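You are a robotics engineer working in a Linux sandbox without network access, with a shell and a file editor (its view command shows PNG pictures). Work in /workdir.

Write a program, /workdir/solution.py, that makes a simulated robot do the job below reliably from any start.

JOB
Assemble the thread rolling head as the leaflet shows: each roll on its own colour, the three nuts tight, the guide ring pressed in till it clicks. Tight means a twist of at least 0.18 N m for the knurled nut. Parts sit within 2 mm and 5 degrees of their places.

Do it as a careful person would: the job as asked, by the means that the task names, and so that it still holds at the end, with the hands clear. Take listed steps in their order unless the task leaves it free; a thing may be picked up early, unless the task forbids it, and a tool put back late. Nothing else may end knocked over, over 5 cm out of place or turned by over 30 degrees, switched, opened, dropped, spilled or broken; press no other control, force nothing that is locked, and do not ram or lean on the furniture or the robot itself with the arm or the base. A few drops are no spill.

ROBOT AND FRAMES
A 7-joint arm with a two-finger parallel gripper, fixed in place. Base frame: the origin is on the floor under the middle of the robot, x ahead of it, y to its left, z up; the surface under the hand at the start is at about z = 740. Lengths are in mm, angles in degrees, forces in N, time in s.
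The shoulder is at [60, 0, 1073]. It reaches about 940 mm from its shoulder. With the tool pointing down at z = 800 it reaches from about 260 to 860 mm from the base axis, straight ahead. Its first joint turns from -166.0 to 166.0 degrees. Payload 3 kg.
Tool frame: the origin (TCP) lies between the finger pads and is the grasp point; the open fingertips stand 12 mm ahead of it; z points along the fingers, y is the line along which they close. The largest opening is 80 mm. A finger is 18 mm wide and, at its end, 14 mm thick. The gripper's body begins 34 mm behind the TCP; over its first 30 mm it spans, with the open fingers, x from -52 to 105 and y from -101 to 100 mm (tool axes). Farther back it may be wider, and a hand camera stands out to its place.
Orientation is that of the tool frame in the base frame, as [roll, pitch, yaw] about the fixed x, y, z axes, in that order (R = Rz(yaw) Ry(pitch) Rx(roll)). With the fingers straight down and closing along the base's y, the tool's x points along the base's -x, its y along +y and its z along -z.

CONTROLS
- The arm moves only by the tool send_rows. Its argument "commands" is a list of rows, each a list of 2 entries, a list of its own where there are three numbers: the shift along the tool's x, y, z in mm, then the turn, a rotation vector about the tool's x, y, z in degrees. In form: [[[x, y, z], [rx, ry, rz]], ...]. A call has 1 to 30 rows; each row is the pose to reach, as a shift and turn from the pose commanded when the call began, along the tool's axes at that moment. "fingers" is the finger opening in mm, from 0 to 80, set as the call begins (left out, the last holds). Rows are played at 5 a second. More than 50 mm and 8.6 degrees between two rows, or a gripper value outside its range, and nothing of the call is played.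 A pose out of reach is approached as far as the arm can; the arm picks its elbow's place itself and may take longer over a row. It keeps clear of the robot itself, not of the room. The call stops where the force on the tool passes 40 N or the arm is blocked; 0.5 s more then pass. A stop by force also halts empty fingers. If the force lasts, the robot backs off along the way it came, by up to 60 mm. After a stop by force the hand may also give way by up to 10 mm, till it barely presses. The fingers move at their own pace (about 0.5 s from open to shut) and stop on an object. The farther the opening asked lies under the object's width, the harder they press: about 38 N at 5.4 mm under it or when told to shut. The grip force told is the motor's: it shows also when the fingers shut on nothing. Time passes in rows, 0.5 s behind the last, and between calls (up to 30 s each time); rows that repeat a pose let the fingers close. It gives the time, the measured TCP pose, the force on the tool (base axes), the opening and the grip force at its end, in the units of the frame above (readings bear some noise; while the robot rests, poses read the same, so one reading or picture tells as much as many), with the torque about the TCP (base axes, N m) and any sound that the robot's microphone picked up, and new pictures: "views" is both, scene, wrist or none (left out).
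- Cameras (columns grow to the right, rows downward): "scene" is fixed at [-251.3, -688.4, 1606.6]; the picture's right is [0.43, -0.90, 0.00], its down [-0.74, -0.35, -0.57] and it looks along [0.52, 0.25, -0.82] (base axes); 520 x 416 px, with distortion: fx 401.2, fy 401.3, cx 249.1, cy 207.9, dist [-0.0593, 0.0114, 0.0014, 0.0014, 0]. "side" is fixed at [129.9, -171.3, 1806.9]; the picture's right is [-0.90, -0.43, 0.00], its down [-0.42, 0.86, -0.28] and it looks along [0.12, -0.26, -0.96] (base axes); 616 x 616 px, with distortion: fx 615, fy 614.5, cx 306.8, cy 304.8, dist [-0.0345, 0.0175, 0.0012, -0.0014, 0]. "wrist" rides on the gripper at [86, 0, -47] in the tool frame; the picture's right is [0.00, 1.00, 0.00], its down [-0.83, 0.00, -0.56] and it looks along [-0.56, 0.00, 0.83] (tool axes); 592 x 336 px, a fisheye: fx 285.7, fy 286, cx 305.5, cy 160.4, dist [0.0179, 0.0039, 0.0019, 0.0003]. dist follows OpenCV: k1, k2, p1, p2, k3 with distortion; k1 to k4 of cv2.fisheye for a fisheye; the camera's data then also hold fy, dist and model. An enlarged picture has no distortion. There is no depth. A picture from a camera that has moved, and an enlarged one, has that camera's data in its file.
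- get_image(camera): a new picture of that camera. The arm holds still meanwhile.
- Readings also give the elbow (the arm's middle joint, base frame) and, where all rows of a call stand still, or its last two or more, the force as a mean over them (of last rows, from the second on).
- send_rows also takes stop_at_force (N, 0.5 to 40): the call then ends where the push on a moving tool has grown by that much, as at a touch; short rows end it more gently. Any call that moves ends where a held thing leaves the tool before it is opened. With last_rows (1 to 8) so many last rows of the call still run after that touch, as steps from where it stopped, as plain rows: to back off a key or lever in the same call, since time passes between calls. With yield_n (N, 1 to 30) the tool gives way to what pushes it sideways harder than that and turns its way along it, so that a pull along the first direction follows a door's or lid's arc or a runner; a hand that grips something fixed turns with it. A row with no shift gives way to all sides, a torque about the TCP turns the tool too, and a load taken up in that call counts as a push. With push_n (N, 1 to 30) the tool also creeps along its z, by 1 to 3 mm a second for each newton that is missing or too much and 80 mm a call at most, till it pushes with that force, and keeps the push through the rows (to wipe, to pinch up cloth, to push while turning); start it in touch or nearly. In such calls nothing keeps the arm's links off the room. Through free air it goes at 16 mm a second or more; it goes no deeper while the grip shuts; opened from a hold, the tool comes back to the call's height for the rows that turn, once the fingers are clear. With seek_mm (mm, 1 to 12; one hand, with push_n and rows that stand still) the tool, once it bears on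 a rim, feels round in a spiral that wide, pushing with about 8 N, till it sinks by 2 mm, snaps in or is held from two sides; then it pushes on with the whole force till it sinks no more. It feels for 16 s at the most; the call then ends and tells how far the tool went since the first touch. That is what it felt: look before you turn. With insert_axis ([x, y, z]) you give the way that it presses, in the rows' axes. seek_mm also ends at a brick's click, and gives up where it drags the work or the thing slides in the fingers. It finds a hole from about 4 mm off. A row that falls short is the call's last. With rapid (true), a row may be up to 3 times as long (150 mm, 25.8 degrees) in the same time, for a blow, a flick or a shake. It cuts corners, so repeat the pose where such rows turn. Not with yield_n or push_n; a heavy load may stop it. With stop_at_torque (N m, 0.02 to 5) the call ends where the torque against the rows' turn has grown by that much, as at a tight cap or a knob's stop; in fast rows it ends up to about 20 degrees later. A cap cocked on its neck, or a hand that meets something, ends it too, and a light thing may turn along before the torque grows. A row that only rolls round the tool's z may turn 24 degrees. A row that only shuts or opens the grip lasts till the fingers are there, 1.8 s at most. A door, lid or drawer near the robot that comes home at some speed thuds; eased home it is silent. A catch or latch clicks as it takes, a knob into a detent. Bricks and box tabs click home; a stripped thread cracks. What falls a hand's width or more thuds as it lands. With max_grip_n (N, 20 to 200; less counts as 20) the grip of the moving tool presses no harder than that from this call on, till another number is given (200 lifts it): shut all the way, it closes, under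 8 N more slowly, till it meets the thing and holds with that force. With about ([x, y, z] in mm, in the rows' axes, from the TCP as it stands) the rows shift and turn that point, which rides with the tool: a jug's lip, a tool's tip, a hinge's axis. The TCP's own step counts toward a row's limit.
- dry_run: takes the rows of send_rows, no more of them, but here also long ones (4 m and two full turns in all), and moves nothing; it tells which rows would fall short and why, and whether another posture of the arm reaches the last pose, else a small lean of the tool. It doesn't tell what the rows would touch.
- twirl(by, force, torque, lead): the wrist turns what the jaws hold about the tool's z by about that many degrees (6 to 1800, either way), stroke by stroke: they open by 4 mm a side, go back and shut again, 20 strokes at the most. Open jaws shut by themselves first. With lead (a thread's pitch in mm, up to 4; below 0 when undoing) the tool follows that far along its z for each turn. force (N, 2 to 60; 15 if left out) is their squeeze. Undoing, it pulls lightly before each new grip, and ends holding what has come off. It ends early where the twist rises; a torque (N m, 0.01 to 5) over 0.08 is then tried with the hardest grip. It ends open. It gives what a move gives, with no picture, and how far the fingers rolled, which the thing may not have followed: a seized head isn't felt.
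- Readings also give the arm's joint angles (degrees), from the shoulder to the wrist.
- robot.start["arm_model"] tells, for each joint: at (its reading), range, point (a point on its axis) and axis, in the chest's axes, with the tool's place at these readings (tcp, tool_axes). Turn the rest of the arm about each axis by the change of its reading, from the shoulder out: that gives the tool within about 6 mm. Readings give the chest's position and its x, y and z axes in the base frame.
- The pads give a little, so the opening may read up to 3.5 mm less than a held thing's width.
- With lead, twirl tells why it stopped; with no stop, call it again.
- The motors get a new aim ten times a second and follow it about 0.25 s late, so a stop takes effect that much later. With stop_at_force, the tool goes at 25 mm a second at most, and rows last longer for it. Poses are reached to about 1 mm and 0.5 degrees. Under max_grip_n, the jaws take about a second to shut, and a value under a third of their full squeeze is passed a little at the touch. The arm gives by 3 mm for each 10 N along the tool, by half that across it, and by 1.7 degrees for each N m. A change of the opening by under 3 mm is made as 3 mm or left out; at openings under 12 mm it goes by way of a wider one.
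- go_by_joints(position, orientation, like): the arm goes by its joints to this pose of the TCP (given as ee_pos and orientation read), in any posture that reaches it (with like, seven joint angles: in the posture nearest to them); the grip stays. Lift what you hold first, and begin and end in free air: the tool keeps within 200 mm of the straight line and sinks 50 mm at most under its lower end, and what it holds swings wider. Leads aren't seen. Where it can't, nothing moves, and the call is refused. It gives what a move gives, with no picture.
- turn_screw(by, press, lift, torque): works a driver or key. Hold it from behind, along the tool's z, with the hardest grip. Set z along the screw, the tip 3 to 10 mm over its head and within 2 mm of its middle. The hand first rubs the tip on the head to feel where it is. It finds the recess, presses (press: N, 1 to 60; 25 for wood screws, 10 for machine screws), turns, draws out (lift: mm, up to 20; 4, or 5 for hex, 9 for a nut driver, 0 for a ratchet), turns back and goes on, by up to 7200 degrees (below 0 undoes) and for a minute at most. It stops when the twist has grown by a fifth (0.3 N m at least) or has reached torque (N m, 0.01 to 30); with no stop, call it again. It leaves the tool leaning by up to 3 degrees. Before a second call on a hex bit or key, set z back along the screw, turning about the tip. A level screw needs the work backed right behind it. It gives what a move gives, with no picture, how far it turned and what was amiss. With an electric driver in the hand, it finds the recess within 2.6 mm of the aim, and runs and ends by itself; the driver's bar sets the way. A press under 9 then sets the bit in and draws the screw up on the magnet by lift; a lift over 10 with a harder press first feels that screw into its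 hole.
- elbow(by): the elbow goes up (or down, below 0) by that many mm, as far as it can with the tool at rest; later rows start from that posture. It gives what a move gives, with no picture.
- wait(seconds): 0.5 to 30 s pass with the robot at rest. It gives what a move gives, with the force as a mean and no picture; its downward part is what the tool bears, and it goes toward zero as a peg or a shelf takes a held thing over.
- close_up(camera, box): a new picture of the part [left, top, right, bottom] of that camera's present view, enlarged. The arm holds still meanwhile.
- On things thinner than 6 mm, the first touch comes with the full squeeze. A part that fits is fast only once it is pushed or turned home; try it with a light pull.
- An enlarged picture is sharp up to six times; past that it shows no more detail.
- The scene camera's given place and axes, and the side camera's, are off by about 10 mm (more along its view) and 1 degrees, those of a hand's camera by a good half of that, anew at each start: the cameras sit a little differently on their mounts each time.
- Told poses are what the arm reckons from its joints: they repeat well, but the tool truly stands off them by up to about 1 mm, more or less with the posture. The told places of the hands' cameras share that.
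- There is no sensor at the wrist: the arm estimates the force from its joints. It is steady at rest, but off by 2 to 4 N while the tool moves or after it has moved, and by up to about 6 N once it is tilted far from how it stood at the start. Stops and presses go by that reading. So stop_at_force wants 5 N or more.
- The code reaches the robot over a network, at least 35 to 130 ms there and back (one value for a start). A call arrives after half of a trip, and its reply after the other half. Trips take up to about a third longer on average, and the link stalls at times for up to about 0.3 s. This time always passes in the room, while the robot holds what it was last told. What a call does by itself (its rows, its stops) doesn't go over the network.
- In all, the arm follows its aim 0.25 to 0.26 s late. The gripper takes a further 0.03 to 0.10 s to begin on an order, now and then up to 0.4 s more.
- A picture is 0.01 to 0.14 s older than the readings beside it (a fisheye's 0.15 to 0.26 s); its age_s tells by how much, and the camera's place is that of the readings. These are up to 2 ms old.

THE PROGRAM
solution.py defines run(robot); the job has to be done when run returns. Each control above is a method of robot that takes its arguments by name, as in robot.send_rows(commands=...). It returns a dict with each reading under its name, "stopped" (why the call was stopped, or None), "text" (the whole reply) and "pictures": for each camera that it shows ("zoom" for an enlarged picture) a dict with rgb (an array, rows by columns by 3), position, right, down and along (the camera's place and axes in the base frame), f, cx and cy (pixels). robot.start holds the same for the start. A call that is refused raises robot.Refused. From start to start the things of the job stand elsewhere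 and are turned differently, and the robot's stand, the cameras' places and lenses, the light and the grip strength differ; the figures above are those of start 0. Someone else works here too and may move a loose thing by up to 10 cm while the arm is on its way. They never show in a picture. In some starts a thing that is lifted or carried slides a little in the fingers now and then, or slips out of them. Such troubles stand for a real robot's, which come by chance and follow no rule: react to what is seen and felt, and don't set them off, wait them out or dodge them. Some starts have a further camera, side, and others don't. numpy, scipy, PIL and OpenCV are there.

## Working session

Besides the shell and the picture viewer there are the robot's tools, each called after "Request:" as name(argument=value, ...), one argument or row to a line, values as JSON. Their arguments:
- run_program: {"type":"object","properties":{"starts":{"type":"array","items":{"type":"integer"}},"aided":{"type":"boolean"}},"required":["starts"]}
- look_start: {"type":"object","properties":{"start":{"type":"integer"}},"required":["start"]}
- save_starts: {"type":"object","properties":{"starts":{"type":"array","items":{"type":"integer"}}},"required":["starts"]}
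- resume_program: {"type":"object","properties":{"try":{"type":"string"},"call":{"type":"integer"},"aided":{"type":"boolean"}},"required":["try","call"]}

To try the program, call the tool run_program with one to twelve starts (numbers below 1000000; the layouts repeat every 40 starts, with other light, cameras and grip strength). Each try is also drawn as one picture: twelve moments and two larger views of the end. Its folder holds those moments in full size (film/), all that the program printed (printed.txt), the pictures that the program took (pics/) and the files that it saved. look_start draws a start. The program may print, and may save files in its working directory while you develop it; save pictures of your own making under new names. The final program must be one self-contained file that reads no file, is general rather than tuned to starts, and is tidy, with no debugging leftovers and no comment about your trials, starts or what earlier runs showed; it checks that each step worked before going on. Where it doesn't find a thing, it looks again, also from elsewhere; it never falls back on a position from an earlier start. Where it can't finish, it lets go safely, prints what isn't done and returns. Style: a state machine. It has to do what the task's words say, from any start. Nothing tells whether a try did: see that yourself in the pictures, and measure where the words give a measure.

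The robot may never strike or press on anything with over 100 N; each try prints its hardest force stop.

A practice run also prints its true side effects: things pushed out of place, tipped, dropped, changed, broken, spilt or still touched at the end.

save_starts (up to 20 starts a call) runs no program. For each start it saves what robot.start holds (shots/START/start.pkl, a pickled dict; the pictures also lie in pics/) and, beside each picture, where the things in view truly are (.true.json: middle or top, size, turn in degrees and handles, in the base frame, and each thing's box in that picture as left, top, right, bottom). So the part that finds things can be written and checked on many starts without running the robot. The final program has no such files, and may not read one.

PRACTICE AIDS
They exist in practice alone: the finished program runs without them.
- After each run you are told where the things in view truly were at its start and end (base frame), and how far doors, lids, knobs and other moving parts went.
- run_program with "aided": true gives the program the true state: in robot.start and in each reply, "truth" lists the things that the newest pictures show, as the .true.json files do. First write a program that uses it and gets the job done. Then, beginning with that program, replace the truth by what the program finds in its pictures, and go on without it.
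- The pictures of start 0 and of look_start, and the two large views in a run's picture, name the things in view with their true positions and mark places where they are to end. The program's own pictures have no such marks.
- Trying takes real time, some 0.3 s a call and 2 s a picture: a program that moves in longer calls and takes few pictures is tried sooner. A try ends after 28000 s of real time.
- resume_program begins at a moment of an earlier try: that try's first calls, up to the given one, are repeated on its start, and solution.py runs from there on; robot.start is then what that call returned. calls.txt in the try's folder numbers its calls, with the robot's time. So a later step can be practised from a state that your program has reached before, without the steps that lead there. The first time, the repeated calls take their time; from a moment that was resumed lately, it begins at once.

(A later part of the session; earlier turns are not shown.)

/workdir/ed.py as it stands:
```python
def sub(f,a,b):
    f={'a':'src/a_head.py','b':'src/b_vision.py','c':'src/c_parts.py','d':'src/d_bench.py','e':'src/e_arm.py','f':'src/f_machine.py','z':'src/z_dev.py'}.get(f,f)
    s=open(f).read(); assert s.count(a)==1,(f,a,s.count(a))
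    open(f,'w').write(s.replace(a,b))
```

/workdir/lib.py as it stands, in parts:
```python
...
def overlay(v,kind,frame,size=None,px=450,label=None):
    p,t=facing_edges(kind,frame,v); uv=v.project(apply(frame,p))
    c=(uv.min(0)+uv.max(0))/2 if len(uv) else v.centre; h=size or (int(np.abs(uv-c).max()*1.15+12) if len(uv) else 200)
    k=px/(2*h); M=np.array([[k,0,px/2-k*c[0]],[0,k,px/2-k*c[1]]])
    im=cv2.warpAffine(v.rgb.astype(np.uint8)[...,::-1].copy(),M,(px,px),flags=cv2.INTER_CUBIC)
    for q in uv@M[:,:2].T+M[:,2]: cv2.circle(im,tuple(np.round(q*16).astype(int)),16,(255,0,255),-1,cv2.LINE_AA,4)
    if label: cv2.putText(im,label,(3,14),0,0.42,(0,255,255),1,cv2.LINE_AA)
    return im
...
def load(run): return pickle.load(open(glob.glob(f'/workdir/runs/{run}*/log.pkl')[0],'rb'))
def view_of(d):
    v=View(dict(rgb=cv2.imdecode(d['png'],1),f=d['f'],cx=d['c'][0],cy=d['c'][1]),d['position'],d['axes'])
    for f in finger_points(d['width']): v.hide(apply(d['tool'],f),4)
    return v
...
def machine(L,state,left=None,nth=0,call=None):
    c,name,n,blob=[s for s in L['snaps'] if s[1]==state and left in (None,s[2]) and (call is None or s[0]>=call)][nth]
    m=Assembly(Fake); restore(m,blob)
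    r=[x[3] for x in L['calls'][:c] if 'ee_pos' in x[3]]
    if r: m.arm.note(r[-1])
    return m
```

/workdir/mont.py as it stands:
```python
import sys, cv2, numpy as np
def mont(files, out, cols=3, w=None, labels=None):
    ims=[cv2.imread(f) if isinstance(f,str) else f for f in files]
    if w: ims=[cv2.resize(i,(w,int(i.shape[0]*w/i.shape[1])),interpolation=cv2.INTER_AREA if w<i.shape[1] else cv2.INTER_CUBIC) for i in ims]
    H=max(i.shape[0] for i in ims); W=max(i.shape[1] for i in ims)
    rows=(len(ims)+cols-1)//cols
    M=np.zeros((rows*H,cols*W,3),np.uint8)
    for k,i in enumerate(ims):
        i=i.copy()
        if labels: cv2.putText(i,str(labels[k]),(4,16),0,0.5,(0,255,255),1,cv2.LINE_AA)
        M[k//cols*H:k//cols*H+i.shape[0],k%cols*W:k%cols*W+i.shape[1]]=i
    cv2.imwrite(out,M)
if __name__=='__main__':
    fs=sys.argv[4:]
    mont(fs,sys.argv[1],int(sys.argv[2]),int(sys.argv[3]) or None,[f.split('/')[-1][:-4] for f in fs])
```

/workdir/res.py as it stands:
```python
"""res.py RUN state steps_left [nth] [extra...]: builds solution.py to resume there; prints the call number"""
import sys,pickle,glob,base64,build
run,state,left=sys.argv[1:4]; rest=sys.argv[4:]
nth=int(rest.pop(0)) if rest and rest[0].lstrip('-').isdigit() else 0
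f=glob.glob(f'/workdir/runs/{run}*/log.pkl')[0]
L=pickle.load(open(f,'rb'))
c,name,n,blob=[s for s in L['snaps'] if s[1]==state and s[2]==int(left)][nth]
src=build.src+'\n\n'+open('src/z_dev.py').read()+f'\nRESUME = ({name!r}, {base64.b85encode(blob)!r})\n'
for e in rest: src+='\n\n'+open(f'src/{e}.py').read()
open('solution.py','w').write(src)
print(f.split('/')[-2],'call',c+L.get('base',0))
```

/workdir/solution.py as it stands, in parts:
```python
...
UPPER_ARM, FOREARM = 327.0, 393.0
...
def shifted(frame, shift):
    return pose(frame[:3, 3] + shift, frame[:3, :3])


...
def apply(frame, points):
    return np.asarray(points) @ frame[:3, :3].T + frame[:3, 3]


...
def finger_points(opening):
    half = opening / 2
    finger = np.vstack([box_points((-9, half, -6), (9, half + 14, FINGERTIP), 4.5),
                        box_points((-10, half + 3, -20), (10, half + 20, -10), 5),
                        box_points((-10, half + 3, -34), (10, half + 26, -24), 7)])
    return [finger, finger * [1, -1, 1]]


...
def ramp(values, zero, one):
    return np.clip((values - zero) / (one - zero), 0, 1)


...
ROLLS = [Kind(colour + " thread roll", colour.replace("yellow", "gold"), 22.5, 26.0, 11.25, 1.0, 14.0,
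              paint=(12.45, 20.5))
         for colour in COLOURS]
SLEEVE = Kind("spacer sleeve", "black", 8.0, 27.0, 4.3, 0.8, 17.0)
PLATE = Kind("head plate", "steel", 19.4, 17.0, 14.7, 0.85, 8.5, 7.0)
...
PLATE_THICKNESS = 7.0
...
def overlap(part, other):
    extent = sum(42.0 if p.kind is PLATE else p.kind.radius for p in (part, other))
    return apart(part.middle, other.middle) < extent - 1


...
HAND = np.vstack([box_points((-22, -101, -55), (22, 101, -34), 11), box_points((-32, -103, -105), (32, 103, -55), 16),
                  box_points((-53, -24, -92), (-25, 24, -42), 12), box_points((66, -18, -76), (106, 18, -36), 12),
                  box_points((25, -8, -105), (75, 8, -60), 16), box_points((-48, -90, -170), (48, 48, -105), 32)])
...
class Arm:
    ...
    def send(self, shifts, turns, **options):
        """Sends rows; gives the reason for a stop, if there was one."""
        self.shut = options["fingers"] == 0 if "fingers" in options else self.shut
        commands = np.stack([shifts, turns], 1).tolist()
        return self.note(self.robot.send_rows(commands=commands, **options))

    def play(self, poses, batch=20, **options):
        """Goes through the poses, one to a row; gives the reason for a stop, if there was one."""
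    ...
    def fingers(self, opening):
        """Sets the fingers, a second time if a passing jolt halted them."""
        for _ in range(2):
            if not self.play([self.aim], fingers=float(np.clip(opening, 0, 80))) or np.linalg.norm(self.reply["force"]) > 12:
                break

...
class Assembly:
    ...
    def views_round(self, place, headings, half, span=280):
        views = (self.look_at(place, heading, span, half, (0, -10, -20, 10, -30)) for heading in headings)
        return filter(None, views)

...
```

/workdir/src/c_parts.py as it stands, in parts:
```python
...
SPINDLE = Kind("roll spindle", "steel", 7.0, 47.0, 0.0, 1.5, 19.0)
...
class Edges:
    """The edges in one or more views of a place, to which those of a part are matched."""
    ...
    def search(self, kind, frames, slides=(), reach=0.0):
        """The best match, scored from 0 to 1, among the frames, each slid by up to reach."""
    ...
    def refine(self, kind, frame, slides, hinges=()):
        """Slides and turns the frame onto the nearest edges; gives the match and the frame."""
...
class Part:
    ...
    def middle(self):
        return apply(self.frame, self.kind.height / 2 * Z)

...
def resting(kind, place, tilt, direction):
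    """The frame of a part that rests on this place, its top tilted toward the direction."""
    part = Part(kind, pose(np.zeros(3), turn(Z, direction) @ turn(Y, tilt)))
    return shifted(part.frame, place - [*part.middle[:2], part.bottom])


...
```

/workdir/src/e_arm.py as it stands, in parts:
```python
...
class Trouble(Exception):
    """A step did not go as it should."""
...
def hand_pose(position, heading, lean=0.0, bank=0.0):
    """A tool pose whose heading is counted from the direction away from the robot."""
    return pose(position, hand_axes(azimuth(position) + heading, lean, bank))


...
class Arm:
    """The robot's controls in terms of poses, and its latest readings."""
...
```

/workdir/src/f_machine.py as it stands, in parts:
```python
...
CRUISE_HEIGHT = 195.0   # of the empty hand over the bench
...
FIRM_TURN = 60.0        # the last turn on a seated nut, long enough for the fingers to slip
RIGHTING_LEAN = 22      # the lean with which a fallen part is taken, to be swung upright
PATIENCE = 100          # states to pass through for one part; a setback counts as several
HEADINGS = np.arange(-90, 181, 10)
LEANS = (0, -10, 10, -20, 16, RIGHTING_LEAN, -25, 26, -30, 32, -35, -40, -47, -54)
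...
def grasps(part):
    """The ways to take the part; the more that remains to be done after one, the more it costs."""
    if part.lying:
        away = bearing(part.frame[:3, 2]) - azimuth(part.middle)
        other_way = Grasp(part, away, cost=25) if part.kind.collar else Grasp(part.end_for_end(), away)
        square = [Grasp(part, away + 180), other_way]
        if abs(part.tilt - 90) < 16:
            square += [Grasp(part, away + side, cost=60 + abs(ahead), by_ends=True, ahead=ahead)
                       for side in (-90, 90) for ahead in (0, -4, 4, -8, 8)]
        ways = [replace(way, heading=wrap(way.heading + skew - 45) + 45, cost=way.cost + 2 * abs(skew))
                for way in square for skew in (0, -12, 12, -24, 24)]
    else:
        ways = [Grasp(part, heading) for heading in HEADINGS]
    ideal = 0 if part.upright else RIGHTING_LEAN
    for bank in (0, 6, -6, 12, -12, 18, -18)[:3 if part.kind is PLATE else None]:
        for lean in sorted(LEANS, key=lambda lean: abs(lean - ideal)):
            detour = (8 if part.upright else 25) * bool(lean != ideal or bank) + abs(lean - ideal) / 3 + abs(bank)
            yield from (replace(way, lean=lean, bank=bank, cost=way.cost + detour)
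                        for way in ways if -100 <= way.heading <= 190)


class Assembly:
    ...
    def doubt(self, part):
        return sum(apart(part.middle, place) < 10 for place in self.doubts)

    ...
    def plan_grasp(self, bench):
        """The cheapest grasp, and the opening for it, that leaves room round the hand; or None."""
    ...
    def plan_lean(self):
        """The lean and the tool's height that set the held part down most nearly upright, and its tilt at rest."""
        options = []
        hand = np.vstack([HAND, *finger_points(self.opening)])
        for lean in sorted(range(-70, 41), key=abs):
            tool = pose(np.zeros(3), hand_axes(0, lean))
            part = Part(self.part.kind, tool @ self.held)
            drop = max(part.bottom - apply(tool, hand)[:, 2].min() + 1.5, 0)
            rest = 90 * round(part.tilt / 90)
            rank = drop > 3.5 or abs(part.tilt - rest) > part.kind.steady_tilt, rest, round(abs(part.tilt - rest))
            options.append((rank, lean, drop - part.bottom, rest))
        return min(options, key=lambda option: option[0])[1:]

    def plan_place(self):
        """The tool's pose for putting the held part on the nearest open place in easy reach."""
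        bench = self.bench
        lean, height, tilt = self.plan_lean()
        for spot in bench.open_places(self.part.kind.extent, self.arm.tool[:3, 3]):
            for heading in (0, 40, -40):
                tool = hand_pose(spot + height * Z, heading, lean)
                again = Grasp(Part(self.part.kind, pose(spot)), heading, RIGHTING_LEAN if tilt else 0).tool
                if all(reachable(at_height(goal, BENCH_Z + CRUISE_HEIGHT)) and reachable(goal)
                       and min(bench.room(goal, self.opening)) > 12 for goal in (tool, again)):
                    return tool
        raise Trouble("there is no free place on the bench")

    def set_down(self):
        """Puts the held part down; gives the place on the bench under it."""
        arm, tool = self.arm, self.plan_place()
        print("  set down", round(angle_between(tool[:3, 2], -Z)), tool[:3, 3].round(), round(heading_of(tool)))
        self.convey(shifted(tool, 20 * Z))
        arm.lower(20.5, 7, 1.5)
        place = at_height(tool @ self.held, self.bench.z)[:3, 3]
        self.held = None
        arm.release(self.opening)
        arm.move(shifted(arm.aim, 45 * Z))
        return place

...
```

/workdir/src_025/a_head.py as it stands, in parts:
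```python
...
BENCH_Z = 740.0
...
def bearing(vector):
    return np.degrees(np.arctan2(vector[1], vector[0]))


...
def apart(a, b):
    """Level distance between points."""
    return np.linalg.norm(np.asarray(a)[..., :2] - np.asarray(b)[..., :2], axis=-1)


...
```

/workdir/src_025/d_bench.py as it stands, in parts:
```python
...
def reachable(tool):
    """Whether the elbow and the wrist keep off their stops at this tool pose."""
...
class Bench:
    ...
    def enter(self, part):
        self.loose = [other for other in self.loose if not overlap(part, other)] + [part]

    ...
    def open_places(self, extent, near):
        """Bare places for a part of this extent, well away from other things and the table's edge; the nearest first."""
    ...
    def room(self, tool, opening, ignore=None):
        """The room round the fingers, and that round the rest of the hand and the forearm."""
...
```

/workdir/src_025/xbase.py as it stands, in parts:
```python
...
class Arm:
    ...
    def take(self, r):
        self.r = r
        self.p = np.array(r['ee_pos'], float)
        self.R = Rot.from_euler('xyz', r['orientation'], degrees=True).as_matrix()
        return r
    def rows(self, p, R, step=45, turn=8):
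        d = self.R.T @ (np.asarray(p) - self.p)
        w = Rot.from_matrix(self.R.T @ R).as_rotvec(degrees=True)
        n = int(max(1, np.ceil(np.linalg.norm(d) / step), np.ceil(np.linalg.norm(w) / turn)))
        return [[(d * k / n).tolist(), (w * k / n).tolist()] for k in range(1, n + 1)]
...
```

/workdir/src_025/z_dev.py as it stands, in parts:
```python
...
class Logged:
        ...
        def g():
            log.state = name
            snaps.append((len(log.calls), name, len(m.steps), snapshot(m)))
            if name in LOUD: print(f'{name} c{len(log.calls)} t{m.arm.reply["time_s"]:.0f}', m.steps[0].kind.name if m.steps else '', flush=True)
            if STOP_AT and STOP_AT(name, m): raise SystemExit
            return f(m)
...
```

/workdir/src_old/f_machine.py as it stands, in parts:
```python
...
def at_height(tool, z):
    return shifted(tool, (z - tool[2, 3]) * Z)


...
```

```bash
cd /workdir && python3 - <<'E'
from ed import sub
s=open('src/f_machine.py').read()
a=s.index('    def plan_place(self):'); b=s.index('    def set_down(self):')
new='''    def plan_place(self):
        """The tool's pose for putting the held part on the nearest open place; if possible, one where it is easily taken again."""
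        def roomy(tool):
            return (reachable(tool) and reachable(at_height(tool, BENCH_Z + CRUISE_HEIGHT))
                    and min(bench.room(tool, self.opening)) > 12)

        bench, kind, makeshift = self.bench, self.part.kind, []
        lean, height, tilt = self.plan_lean()
        for spot in bench.open_places(kind.extent, self.arm.tool[:3, 3])[:150]:
            for tool in filter(roomy, (hand_pose(spot + height * Z, heading, lean) for heading in (0, 40, -40))):
                part = Part(kind, tool @ self.held)
                part = Part(kind, resting(kind, np.r_[part.middle[:2], bench.z], tilt, bearing(part.frame[:3, 2])))
                if any(roomy(grasp.tool) for grasp in grasps(part) if not grasp.cost):
                    return tool
                makeshift.append(tool)
        if not makeshift:
            raise Trouble("there is no free place on the bench")
        return makeshift[0]

'''
open('src/f_machine.py','w').write(s[:a]+new+s[b:])
sub('f','''RIGHTING_LEAN = 22      # the lean with which a fallen part is taken, to be swung upright
''','''RIGHTING_LEAN = 22      # the lean with which a fallen part is taken, to be swung upright
STEEPEST_LEAN = 70      # the other way, with which it is then set down
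''')
sub('f','sorted(range(-70, 41), key=abs)','sorted(range(-STEEPEST_LEAN, 41), key=abs)')
sub('f','''            yield from (replace(way, lean=lean''','''            if part.lying and part.tilt - lean - STEEPEST_LEAN > part.kind.steady_tilt:
                detour += 15
            yield from (replace(way, lean=lean''')
E
cat t_plans.py; python3 - <<'E'
from lib import *
for run in ('025_start121','025_start124','025_start128','025_start130','025_start132','025_start134','025_start137','025_start126','026_start124'):
    L=load(run)
    for k,s in enumerate([s for s in L['snaps'] if s[1]=='relay']):
        m=machine(L,'relay',None,k); t=time.time()
        lean,h,tilt=m.plan_lean(); tool=m.plan_place(); dt=time.time()-t
        kind=m.part.kind; p=Part(kind,tool@m.held); p=Part(kind,resting(kind,np.r_[p.middle[:2],m.bench.z],tilt,bearing(p.frame[:3,2])))
        m.part=p; m.bench.enter(p); g,o=m.plan_grasp(m.bench)
        print(run[-3:],s[0],kind.name[-7:],lean,tilt,tool[:2,3].round(),round(apart(tool[:3,3],m.arm.tool[:3,3])),'next',round(g.heading),g.lean,g.bank,round(g.cost),f'{dt:.1f}s')
E
```

```text
"""replans every logged approach; prints those that are not plain"""
from lib import *
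for run in sys.argv[1:]:
  for f in sorted(glob.glob(f'runs/{run}*/log.pkl')):
    L=pickle.load(open(f,'rb')); out=[]; prev=None
    for c,name,n,blob in L['snaps']:
        if name=='approach' and prev=='choose':
            m=Assembly(Fake); restore(m,blob)
            p=m.plan_grasp(m.bench)
            if p is None or p[0].lean or p[0].bank or not m.part.upright:
                q=m.plan_grasp(m.bench.with_only())
                out.append((c,m.part.kind.name.split()[-1],round(apart(m.part.middle,SHOULDER)),round(apart(m.part.middle,m.body[:3,3])),round(m.part.tilt),p and (round(p[0].heading),p[0].lean,p[0].bank),q and (round(q[0].heading),q[0].lean,q[0].bank)))
        prev=name
    print(f.split('/')[1],*out,sep='\n   ')
121 69 spindle 10 0 [433. 596.] 143 next 20 0 0 0 0.1s
121 124 spindle -70 0 [ 73. 556.] 377 next 20 0 0 0 0.3s
121 173 spindle 0 90 [633. 436.] 162 next 90 22 0 0 0.7s
121 203 spindle 0 90 [453. 596.] 18 next 0 22 0 0 0.1s
121 222 spindle -68 0 [ 73. 556.] 41 next 20 0 0 0 0.1s
121 300 spindle -68 0 [ 53. 576.] 48 next 20 0 0 0 0.1s
121 379 ze bush -30 0 [673. 316.] 149 next 20 0 0 0 0.1s
124 96 spindle 0 90 [374. 394.] 14 next 39 22 0 0 0.1s
124 123 spindle 0 90 [414. 374.] 70 next 39 22 0 0 0.1s
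124 141 spindle -70 0 [394. 334.] 13 next 20 0 0 0 0.1s
124 448 d plate -35 0 [734. -26.] 262 next 20 0 0 0 0.1s
128 120 spindle 0 90 [430. 521.] 164 next -50 22 0 0 0.2s
128 151 spindle 0 90 [750. 141.] 52 next 0 22 0 0 0.1s
128 181 spindle -70 0 [270. 541.] 203 next 20 0 0 0 0.2s
128 249 spindle -68 0 [630. 121.] 35 next 20 0 0 0 0.1sTraceback (most recent call last):
  File "<stdin>", line 6, in <module>
  File "<string>", line 1588, in plan_place
lib.Trouble: there is no free place on the bench
```

```bash
cd /workdir && python3 - <<'E'
from ed import sub
sub('f','''self.arm.tool[:3, 3])[:150]:''','''self.arm.tool[:3, 3]):''')
E
cat > t_place.py <<'E'
from lib import *
for run in sys.argv[1:]:
  for f in sorted(glob.glob(f'runs/{run}*/log.pkl')):
    L=pickle.load(open(f,'rb'))
    for k,s in enumerate([s for s in L['snaps'] if s[1]=='relay']):
        m=machine(L,'relay',None,k); t=time.time()
        lean,h,tilt=m.plan_lean(); n=len(m.bench.open_places(m.part.kind.extent,m.arm.tool[:3,3]))
        try: tool=m.plan_place()
        except Trouble as e: print(f,s[0],m.part.kind.name,lean,h,tilt,n,e); continue
        dt=time.time()-t
        kind=m.part.kind; p=Part(kind,tool@m.held); p=Part(kind,resting(kind,np.r_[p.middle[:2],m.bench.z],tilt,bearing(p.frame[:3,2])))
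        m.part=p; m.bench.enter(p); g,o=m.plan_grasp(m.bench)
        if g.cost or dt>0.5 or n<30: print(f[5:17],s[0],kind.name[-7:],lean,tilt,n,tool[:2,3].round(),round(apart(tool[:3,3],m.arm.tool[:3,3])),'next',round(g.heading),g.lean,g.bank,round(g.cost),f'{dt:.1f}s')
E
python3 t_place.py 025 023
```

```text
025_start121 173 spindle 0 90 937 [633. 436.] 162 next 90 22 0 0 0.8s
```

```bash
cd /workdir && python3 res.py 025_start124 choose 15 0 x_one
```

```text
025_start124 call 90
```

Request:
resume_program(
  try="025_start124",
  call=90,
)

```text
start 124: the program ran to its end; ended at 262 s after 35 calls; force stops 0; side effects: none; picture: runs/027_start124/film.png
truly, at the start (base frame, mm): roll spindle middle [375.0, 380.0, 763.0], turned -99.0 degrees; bronze bush middle [260.0, 416.0, 753.0], turned 176.0 degrees; red thread roll middle [383.0, 216.0, 753.0], turned -178.0 degrees; spacer sleeve middle [608.0, 30.0, 753.0], turned 163.0 degrees; roll spindle middle [239.0, 520.0, 763.0], turned 67.0 degrees; bronze bush middle [339.0, 520.0, 753.0], turned 58.0 degrees; yellow thread roll middle [459.0, 308.0, 753.0], turned 167.0 degrees; spacer sleeve middle [798.0, 218.0, 753.0], turned -74.0 degrees; roll spindle middle [722.0, 120.0, 763.0], turned -53.0 degrees; bronze bush middle [530.0, 374.0, 753.0], turned -69.0 degrees; blue thread roll middle [319.0, 342.0, 753.0], turned -122.0 degrees; spacer sleeve middle [798.0, 276.0, 753.0], turned -151.0 degrees; head plate middle [930.0, 153.0, 748.0], turned -114.0 degrees; knurled nut middle [591.0, 106.0, 748.0], turned -69.0 degrees; knurled nut middle [798.0, 73.0, 748.0], turned -81.0 degrees; knurled nut middle [737.0, 194.0, 748.0], turned 29.0 degrees
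truly, at the end (base frame, mm): roll spindle middle [586.0, 286.0, 819.0], turned 105.0 degrees; bronze bush middle [260.0, 416.0, 753.0], turned 176.0 degrees; red thread roll middle [383.0, 216.0, 753.0], turned -178.0 degrees; spacer sleeve middle [608.0, 30.0, 753.0], turned 163.0 degrees; roll spindle middle [626.0, 246.0, 819.0], turned 22.0 degrees; bronze bush middle [339.0, 520.0, 753.0], turned 58.0 degrees; yellow thread roll middle [459.0, 308.0, 753.0], turned 167.0 degrees; spacer sleeve middle [798.0, 218.0, 753.0], turned -74.0 degrees; roll spindle middle [571.0, 231.0, 819.0], turned -29.0 degrees; bronze bush middle [530.0, 374.0, 753.0], turned -69.0 degrees; blue thread roll middle [319.0, 342.0, 753.0], turned -122.0 degrees; spacer sleeve middle [798.0, 276.0, 753.0], turned -151.0 degrees; head plate middle [930.0, 153.0, 748.0], turned -114.0 degrees; knurled nut middle [591.0, 106.0, 748.0], turned -69.0 degrees; knurled nut middle [798.0, 73.0, 748.0], turned -81.0 degrees; knurled nut middle [737.0, 194.0, 748.0], turned 29.0 degrees
END steps left 14
```

```bash
cd /workdir && cut -c1-150 runs/027_start124/dev.txt; python3 res.py 025_start128 search 15 1 x_one
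```

```text
choose c0 t195 roll spindle
  near 0.61 [1.1 0.1] 114 22 0 90
relay c6 t207 roll spindle
  set down 68 [374. 374. 778.] 0
  convey 16 16
search c12 t222 roll spindle
  locate (0.5, [370.0, 368.0, 764.0], 0)
choose c19 t238 roll spindle
  near 0.47 [-0.3 -0.3] 20 0 0 0
  convey 231 231
  inhand 0.37 [ 0.31  0.04 -0.  ] [0. 0. 0.] w 13.2
  inhand 0.37 [ 0.48  0.06 -0.3 ] [ 0.  -0.5  0. ] w 13.2
  left 0.0 [-4.1, -0.6, 2.7] short 0
  check 0.74 [-0.1  0.1  0. ]
choose c33 t262 bronze bush
END steps left 14
025_start128 call 254
```

```bash
cd /workdir && python3 - <<'E'
import re,glob,collections,numpy as np
S=collections.defaultdict(list)
for f in sorted(glob.glob('runs/02[1-7]*/dev.txt'))+sorted(glob.glob('runs/01[6-9]*/dev.txt')):
    kind=None; pend=[]
    for l in open(f):
        m=re.match(r'(choose|search|recover|relay) c\d+ t\d+ (.*)',l)
        if m: kind=m[2].split()[-1]
        m=re.match(r'  (near|inhand|check) ([\d.]+)',l)
        if m:
            if m[1]=='inhand':
                pend.append(float(m[2]))
                if len(pend)==2: S['inhand',kind].append((pend[1] if pend[1]>pend[0]+.08 else pend[0],f[5:17])); pend=[]
            elif float(m[2])>0.22: S[m[1],kind].append((float(m[2]),f[5:17]))
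for k in sorted(S):
    v=sorted(S[k]); print(k,len(v),'med',v[len(v)//2][0],v[:4])
E
```

```text
Traceback (most recent call last):
  File "<stdin>", line 14, in <module>
TypeError: '<' not supported between instances of 'NoneType' and 'str'
```

```bash
cd /workdir && cat > t_match.py <<'E'
import re,glob,collections,numpy as np,sys
S=collections.defaultdict(list)
for f in sorted(f for p in sys.argv[1:] for f in glob.glob(f'runs/{p}*/dev.txt')):
    kind='?'; pend=[]
    for l in open(f):
        m=re.match(r'(choose|search|recover|relay) c\d+ t\d+ (.*)',l)
        if m: kind=m[2].split()[-1]
        m=re.match(r'  (near|inhand|check) ([\d.]+)',l)
        if m:
            if m[1]=='inhand':
                pend.append(float(m[2]))
                if len(pend)==2: S['inhand',kind].append((pend[1] if pend[1]>pend[0]+.08 else pend[0],f[5:17].replace('_start','/'))); pend=[]
            elif float(m[2])>0.22: S[m[1],kind].append((float(m[2]),f[5:17].replace('_start','/')))
for k in sorted(S):
    v=sorted(S[k]); print(k,len(v),'med',v[len(v)//2][0],v[:4])
E
python3 t_match.py 019 021 023 025
```

```text
('check', 'bush') 93 med 0.76 [(0.65, '023/93/'), (0.67, '019/48/'), (0.67, '023/93/'), (0.68, '023/93/')]
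('check', 'nut') 75 med 0.55 [(0.26, '019/45/'), (0.39, '023/93/'), (0.39, '023/96/'), (0.4, '025/121')]
('check', 'plate') 30 med 0.65 [(0.27, '021/80/'), (0.29, '025/124'), (0.3, '025/124'), (0.3, '025/132')]
('check', 'ring') 33 med 0.75 [(0.63, '025/130'), (0.65, '023/86/'), (0.67, '023/93/'), (0.69, '023/96/')]
('check', 'roll') 85 med 0.77 [(0.58, '023/93/'), (0.62, '019/48/'), (0.64, '019/41/'), (0.64, '019/49/')]
('check', 'sleeve') 88 med 0.67 [(0.25, '025/130'), (0.27, '025/124'), (0.31, '025/137'), (0.32, '025/126')]
('check', 'spindle') 114 med 0.78 [(0.23, '021/85/'), (0.25, '025/126'), (0.27, '021/80/'), (0.27, '025/128')]
('inhand', 'bush') 94 med 0.69 [(0.5, '019/57/'), (0.51, '019/57/'), (0.54, '019/57/'), (0.6, '019/48/')]
('inhand', 'nut') 69 med 0.57 [(0.5, '023/94/'), (0.51, '023/93/'), (0.51, '023/96/'), (0.52, '023/96/')]
('inhand', 'plate') 24 med 0.63 [(0.56, '023/93/'), (0.58, '023/84/'), (0.59, '023/92/'), (0.59, '023/96/')]
('inhand', 'ring') 22 med 0.66 [(0.58, '019/45/'), (0.59, '023/86/'), (0.59, '025/124'), (0.62, '019/43/')]
('inhand', 'roll') 85 med 0.73 [(0.64, '023/96/'), (0.65, '019/48/'), (0.65, '019/57/'), (0.66, '025/124')]
('inhand', 'sleeve') 83 med 0.69 [(0.47, '019/57/'), (0.54, '025/126'), (0.54, '025/137'), (0.58, '023/90/')]
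('inhand', 'spindle') 107 med 0.64 [(0.31, '023/93/'), (0.33, '025/124'), (0.36, '025/124'), (0.38, '023/84/')]
('near', 'bush') 145 med 0.76 [(0.31, '019/42/'), (0.31, '019/42/'), (0.53, '021/82/'), (0.58, '021/82/')]
('near', 'nut') 119 med 0.74 [(0.33, '019/49/'), (0.44, '019/49/'), (0.62, '019/45/'), (0.62, '023/86/')]
('near', 'plate') 42 med 0.76 [(0.23, '019/46/'), (0.24, '019/46/'), (0.25, '019/46/'), (0.29, '019/45/')]
('near', 'ring') 33 med 0.77 [(0.67, '019/43/'), (0.69, '023/96/'), (0.69, '025/121'), (0.7, '023/93/')]
('near', 'roll') 133 med 0.84 [(0.29, '019/42/'), (0.3, '025/124'), (0.35, '019/42/'), (0.64, '019/47/')]
('near', 'sleeve') 131 med 0.78 [(0.52, '025/130'), (0.58, '023/93/'), (0.6, '025/137'), (0.62, '021/80/')]
('near', 'spindle') 171 med 0.58 [(0.34, '021/80/'), (0.39, '023/92/'), (0.4, '025/132'), (0.42, '021/85/')]
```

```bash
cd /workdir && python3 - <<'E'
from lib import *
ims=[]
for run in ('023_start93','025_start124','023_start84'):
    L=load(run)
    for d in [d for d in L['views'] if d['state']=='align' and d['kind']=='roll spindle'][:4]:
        v=view_of(d); fr=d['tool']@d['held']; e=Edges(v); x,y,z=d['tool'][:3,:3].T
        _,f=e.search(SPINDLE,[fr],(np.cross(y,Z),),2.5); m,f=e.refine(SPINDLE,f,(np.cross(y,Z),y),())
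        ims.append(overlay(v,SPINDLE,f,px=330,label=f'{run} {m:.2f} floor {e.maps[0].floor:.3f}'))
while len(ims)%4: ims.append(ims[0]*0)
cv2.imwrite('v/a.png',np.vstack([np.hstack(ims[i:i+4]) for i in range(0,len(ims),4)]))
E
```

```text
(no output)
```

View /workdir/v/a.png

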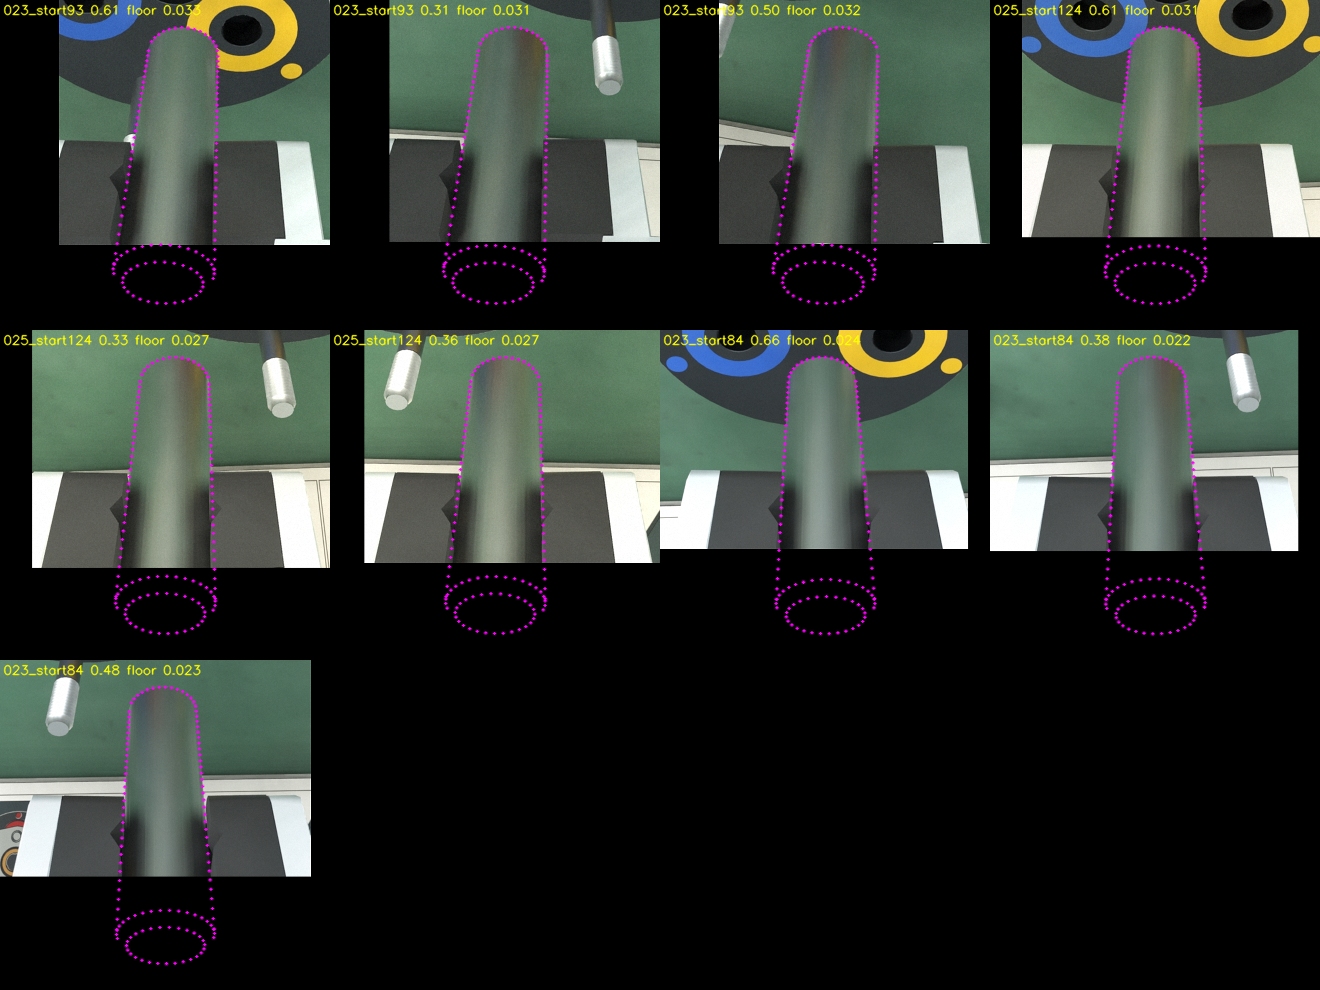

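```bash
cd /workdir && python3 - <<'E'
from ed import sub
sub('f','''HEADINGS = np.arange(-90, 181, 10)
''','''HEADINGS = np.arange(-90, 181, 10)
FAVOURITES = (20, 130, -70)     # headings for a first try and for further ones
''')
sub('f','''        favourite = (20, 130, -70)[self.doubt(self.part) % 3]
''','''        retry = self.doubt(self.part) % len(FAVOURITES)
''')
sub('f','''abs(grasp.heading - favourite) / (60 if favourite == 20 else 12))''','''abs(grasp.heading - FAVOURITES[retry]) / (12 if retry else 60))''')
sub('f','''        kind = self.part.kind
        best = -np.inf
        for yaw''','''        kind, favourite = self.part.kind, FAVOURITES[self.setbacks % len(FAVOURITES)]
        best = -np.inf
        for yaw''')
sub('f','''- short - abs(heading - 20) / 60''','''- short - abs(heading - favourite) / 60''')
sub('f','''        if match < 0.3:
            raise Trouble(f"the {kind.name} is not seen in the fingers")''','''        if match < 0.2:
            raise Trouble(f"the {kind.name} is not seen in the fingers")''')
E
python3 res.py 025_start128 search 15 0 x_one;  python3 - <<'E'
from lib import *
L=load('025_start128')
print([(s[0],s[1]) for s in L['snaps'] if s[2]==15 and s[1]=='search'])
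E
```

```text
025_start128 call 209
[(209, 'search'), (254, 'search'), (279, 'search'), (299, 'search'), (309, 'search'), (319, 'search'), (332, 'search'), (342, 'search'), (356, 'search'), (372, 'search'), (382, 'search')]
```

```bash
cd /workdir && python3 res.py 025_start128 search 15 2 x_one
```

```text
025_start128 call 279
```

Request:
resume_program(
  try="025_start128",
  call=279,
)

```text
start 128: the program ran to its end; ended at 728 s after 57 calls; force stops 0; side effects: none; picture: runs/028_start128/film.png
truly, at the start (base frame, mm): roll spindle middle [567.0, 493.0, 763.0], turned 158.0 degrees; bronze bush middle [421.0, 437.0, 753.0], turned -112.0 degrees; red thread roll middle [359.0, 561.0, 753.0], turned 42.0 degrees; spacer sleeve middle [502.0, 486.0, 753.0], turned 140.0 degrees; roll spindle middle [614.0, 470.0, 763.0], turned -119.0 degrees; bronze bush middle [341.0, 366.0, 753.0], turned 33.0 degrees; yellow thread roll middle [490.0, 308.0, 753.0], turned 49.0 degrees; spacer sleeve middle [823.0, 182.0, 753.0], turned 69.0 degrees; roll spindle middle [265.0, 597.0, 763.0], turned -13.0 degrees; bronze bush middle [425.0, 286.0, 753.0], turned 122.0 degrees; blue thread roll middle [635.0, 190.0, 753.0], turned -49.0 degrees; spacer sleeve middle [815.0, -44.0, 753.0], turned 31.0 degrees; head plate middle [823.0, 306.0, 748.0], turned -132.0 degrees; knurled nut middle [756.0, 62.0, 748.0], turned -152.0 degrees; knurled nut middle [555.0, 253.0, 748.0], turned -172.0 degrees; knurled nut middle [699.0, 249.0, 748.0], turned -86.0 degrees
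truly, at the end (base frame, mm): 
END steps left 14
```

```bash
cd /workdir && cut -c1-150 runs/028_start128/dev.txt
```

```text
search c0 t604 roll spindle
  locate (0.63, [555.0, 213.0, 747.0], 90)
choose c19 t652 roll spindle
  near 0.75 [-0.4 -0.4] 103 22 0 90
relay c26 t668 roll spindle
  set down 68 [630. 121. 778.] -40
  convey 105 105
search c32 t683 roll spindle
  locate (0.62, [622.0, 125.0, 765.0], 0)
choose c40 t701 roll spindle
  near 0.58 [-0.   0.2] 20 0 0 0
  convey 520 267
  inhand 0.69 [0.03 0.57 0.  ] [0. 0. 0.] w 13.2
  inhand 0.71 [-0.37  0.55  0.2 ] [-0.  -1.8 -0. ] w 13.2
  left -0.1 [-1.0, 0.7, 2.6] short 0
  check 0.76 [0.1 0.2 0.4]
choose c55 t728 bronze bush
END steps left 14
```

```bash
cd /workdir && cat build.py && python3 - <<'E'
from ed import sub
sub('f','''            except (Trouble, self.robot.Refused) as trouble:
                print(f"{state.__name__}: {trouble}")''','''            except (Trouble, ValueError, self.robot.Refused) as trouble:
                print(f"{state.__name__}: {trouble}")''')
E
awk 'length>120{c++} END{print c}' src/[a-f]_*.py; python3 -m pyflakes --version; python3 -m pycodestyle --version; grep -h calibration runs/02[35]*/dev.txt | awk '{print $NF}' | tr '\n' ' '
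```

```text
import sys,glob
parts=['a_head','b_vision','c_parts','d_bench','e_arm','f_machine']
import os
src=''.join(open(f'/workdir/src/{p}.py').read() for p in parts if os.path.exists(f'/workdir/src/{p}.py'))
if __name__=='__main__':
    for extra in sys.argv[1:]: src+='\n\n'+open(f'/workdir/src/{extra}.py').read()
    open('/workdir/solution.py','w').write(src)
14
810.2] 809.7] 810.2] ] 809.6] 810.1] 810.2] 809.4] 809.9] 810.2] 809.9] 810.3] 810.2] 810.4] 810.2] 811.1] 810.7] 810.7] 810.6] 810.7] 
python3.13: No module named pyflakes
python3.13: No module named pycodestyle
```

```bash
cd /workdir && awk 'length>120{print FILENAME": "FNR": "length": "$0}' src/[a-f]_*.py | cut -c1-200
```

```text
src/b_vision.py: 112: 122:         "black": ramp(light - 0.3 * np.clip(grey, 0, 1), -0.6, -0.85) * ramp(abs(warm), 0.55, 0.35) * ramp(red, 0.9, 0.7),
src/c_parts.py: 204: 128:         _, frame = self.search(crown, [shifted(seat, 8 * Z + aside * across) for aside in np.linspace(-1.5, 1.5, 11)], (Z,), 12)
src/d_bench.py: 26: 124:     forearm_dip = np.arccos((span ** 2 + FOREARM ** 2 - UPPER_ARM ** 2) / (2 * span * FOREARM)) - np.arcsin(wrist[2] / span)
src/d_bench.py: 86: 125:         upper = ([SLEEVE.height + PLATE_THICKNESS] if PLATE in kinds else [0, ROLLS[0].height] if ROLLS[0] in kinds else [0])
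src/d_bench.py: 143: 121:             if all(not other.checked and other.sureness < part.sureness for other in self.loose if overlap(part, other)):
src/d_bench.py: 170: 124:         depths += [min(other.top - part.bottom, other.kind.radius + part.kind.radius - apart(part.middle, other.middle)) + 2
src/d_bench.py: 179: 121:         """Bare places for a part of this extent, well away from other things and the table's edge; the nearest first."""
src/d_bench.py: 221: 126:         return min(apply(tool, np.vstack(finger_points(opening)))[:, 2].min() - 1, apply(tool, HAND)[:, 2].min() - 6) - self.z
src/e_arm.py: 112: 121:             stopped = self.send(rows[:, :3, 3], Rotation.from_matrix(rows[:, :3, :3]).as_rotvec(degrees=True), **options)
src/e_arm.py: 169: 125:             if not self.play([self.aim], fingers=float(np.clip(opening, 0, 80))) or np.linalg.norm(self.reply["force"]) > 12:
src/f_machine.py: 327: 129:         for view in self.views_round(self.body[:3, 3] - 40 * Z, np.array([-90, 0, 90, 180]) + 20 * (self.setbacks % 3 - 1), 140):
src/f_machine.py: 417: 138:         print(f"  near {match:.2f}", (frame - part.frame)[:2, 3].round(1), round(grasp.heading), grasp.lean, grasp.bank, round(part.tilt))
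src/f_machine.py: 460: 131:         """The tool's pose for putting the held part on the nearest open place; if possible, one where it is easily taken again."""
src/f_machine.py: 602: 156:         print("  stroke", round(turned), round(self.thread, 2), self.arm.reply["moment"], self.arm.reply["force"], self.arm.width, stopped and stopped[:90])
```

```bash
cd /workdir && python3 - <<'E'
from ed import sub
sub('b','''        "black": ramp(light - 0.3 * np.clip(grey, 0, 1), -0.6, -0.85) * ramp(abs(warm), 0.55, 0.35) * ramp(red, 0.9, 0.7),
''','''        "black": (ramp(light - 0.3 * np.clip(grey, 0, 1), -0.6, -0.85)
                  * ramp(abs(warm), 0.55, 0.35) * ramp(red, 0.9, 0.7)),
''')
sub('c','''        _, frame = self.search(crown, [shifted(seat, 8 * Z + aside * across) for aside in np.linspace(-1.5, 1.5, 11)], (Z,), 12)
''','''        frames = [shifted(seat, 8 * Z + aside * across) for aside in np.linspace(-1.5, 1.5, 11)]
        _, frame = self.search(crown, frames, (Z,), 12)
''')
sub('d','''    forearm_dip = np.arccos((span ** 2 + FOREARM ** 2 - UPPER_ARM ** 2) / (2 * span * FOREARM)) - np.arcsin(wrist[2] / span)
''','''    at_wrist = np.arccos((span ** 2 + FOREARM ** 2 - UPPER_ARM ** 2) / (2 * span * FOREARM))
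    forearm_dip = at_wrist - np.arcsin(wrist[2] / span)
''')
sub('d','''        upper = ([SLEEVE.height + PLATE_THICKNESS] if PLATE in kinds else [0, ROLLS[0].height] if ROLLS[0] in kinds else [0])
''','''        if PLATE in kinds:
            upper = [SLEEVE.height + PLATE_THICKNESS]
        else:
            upper = [0, ROLLS[0].height] if ROLLS[0] in kinds else [0]
''')
sub('d','''            if all(not other.checked and other.sureness < part.sureness for other in self.loose if overlap(part, other)):
''','''            rivals = [other for other in self.loose if overlap(part, other)]
            if all(not other.checked and other.sureness < part.sureness for other in rivals):
''')
sub('d','''        depths += [min(other.top - part.bottom, other.kind.radius + part.kind.radius - apart(part.middle, other.middle)) + 2
''','''        depths += [2 + min(other.top - part.bottom,
                           other.kind.radius + part.kind.radius - apart(part.middle, other.middle))
''')
sub('d','''"""Bare places for a part of this extent, well away from other things and the table's edge; the nearest first."""''',
'''"""Bare places for a part of this extent, away from other things and the table's edge; the nearest first."""''')
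sub('d','''        return min(apply(tool, np.vstack(finger_points(opening)))[:, 2].min() - 1, apply(tool, HAND)[:, 2].min() - 6) - self.z
''','''        fingers = apply(tool, np.vstack(finger_points(opening)))
        return min(fingers[:, 2].min() - 1, apply(tool, HAND)[:, 2].min() - 6) - self.z
''')
sub('e','''            stopped = self.send(rows[:, :3, 3], Rotation.from_matrix(rows[:, :3, :3]).as_rotvec(degrees=True), **options)
''','''            turns = Rotation.from_matrix(rows[:, :3, :3]).as_rotvec(degrees=True)
            stopped = self.send(rows[:, :3, 3], turns, **options)
''')
sub('e','''            if not self.play([self.aim], fingers=float(np.clip(opening, 0, 80))) or np.linalg.norm(self.reply["force"]) > 12:
''','''            stopped = self.play([self.aim], fingers=float(np.clip(opening, 0, 80)))
            if not stopped or np.linalg.norm(self.reply["force"]) > 12:
''')
sub('f','''        views = []
        for view in self.views_round(self.body[:3, 3] - 40 * Z, np.array([-90, 0, 90, 180]) + 20 * (self.setbacks % 3 - 1), 140):
''','''        views, headings = [], np.array([-90, 0, 90, 180]) + 20 * (self.setbacks % 3 - 1)
        for view in self.views_round(self.body[:3, 3] - 40 * Z, headings, 140):
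''')
sub('f','''"""The tool's pose for putting the held part on the nearest open place; if possible, one where it is easily taken again."""''',
'''"""The tool's pose for putting the held part on an open place nearby, best one where it is easy to take."""''')
sub('f','''    def scan_nearby(self, place):
''','''    # Each scan pauses after every piece of its work, so that the search can end as soon as the part is found.

    def scan_nearby(self, place):
''')
E
cat > build.py <<'E'
import sys,re
parts=['a_head','b_vision','c_parts','d_bench','e_arm','f_machine']
src=''.join(open(f'/workdir/src/{p}.py').read() for p in parts)
if __name__=='__main__':
    if sys.argv[1:]==['final']:
        src=''.join(l for l in src.splitlines(True) if not re.match(r'\s*(print\(f?"  |self\.report\()',l))
    else:
        for extra in sys.argv[1:]: src+='\n\n'+open(f'/workdir/src/{extra}.py').read()
    compile(src,'solution.py','exec')
    open('/workdir/solution.py','w').write(src)
E
python3 build.py final && grep -n "print\|report" solution.py; wc solution.py; python3 - <<'E'
import ast,re
src=open('/workdir/solution.py').read(); t=ast.parse(src)
names=set()
for n in ast.walk(t):
    if isinstance(n,(ast.FunctionDef,ast.ClassDef)): names.add(n.name)
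    if isinstance(n,ast.Name) and isinstance(n.ctx,ast.Store): names.add(n.id)
    if isinstance(n,ast.Attribute) and isinstance(n.ctx,ast.Store): names.add(n.attr)
    if isinstance(n,(ast.Import,ast.ImportFrom)):
        for a in n.names: names.add(a.asname or a.name)
print([n for n in names if len(re.findall(r'\b'+n+r'\b',src))<2])
# unused locals
for f in ast.walk(t):
    if isinstance(f,ast.FunctionDef):
        st={n.id for n in ast.walk(f) if isinstance(n,ast.Name) and isinstance(n.ctx,ast.Store)}|{a.arg for a in f.args.args}
        ld={n.id for n in ast.walk(f) if isinstance(n,ast.Name) and isinstance(n.ctx,ast.Load)}
        if st-ld-{'_','self'}: print(f.name,st-ld-{'_'})
E
python3 build.py z_dev
```

```text
1282:                print(f"{state.__name__}: {trouble}")
1287:            print("Not done; still to be fitted:", ", ".join(step.kind.name for step in self.steps))
1289:            print("The head is assembled.")
1773:            print(f"check: the {step.kind.name} is not in its place")
1784:            print(f"check: the {step.kind.name} stands {height:.0f} mm too high")
 1842 10692 90085 solution.py
[]
```

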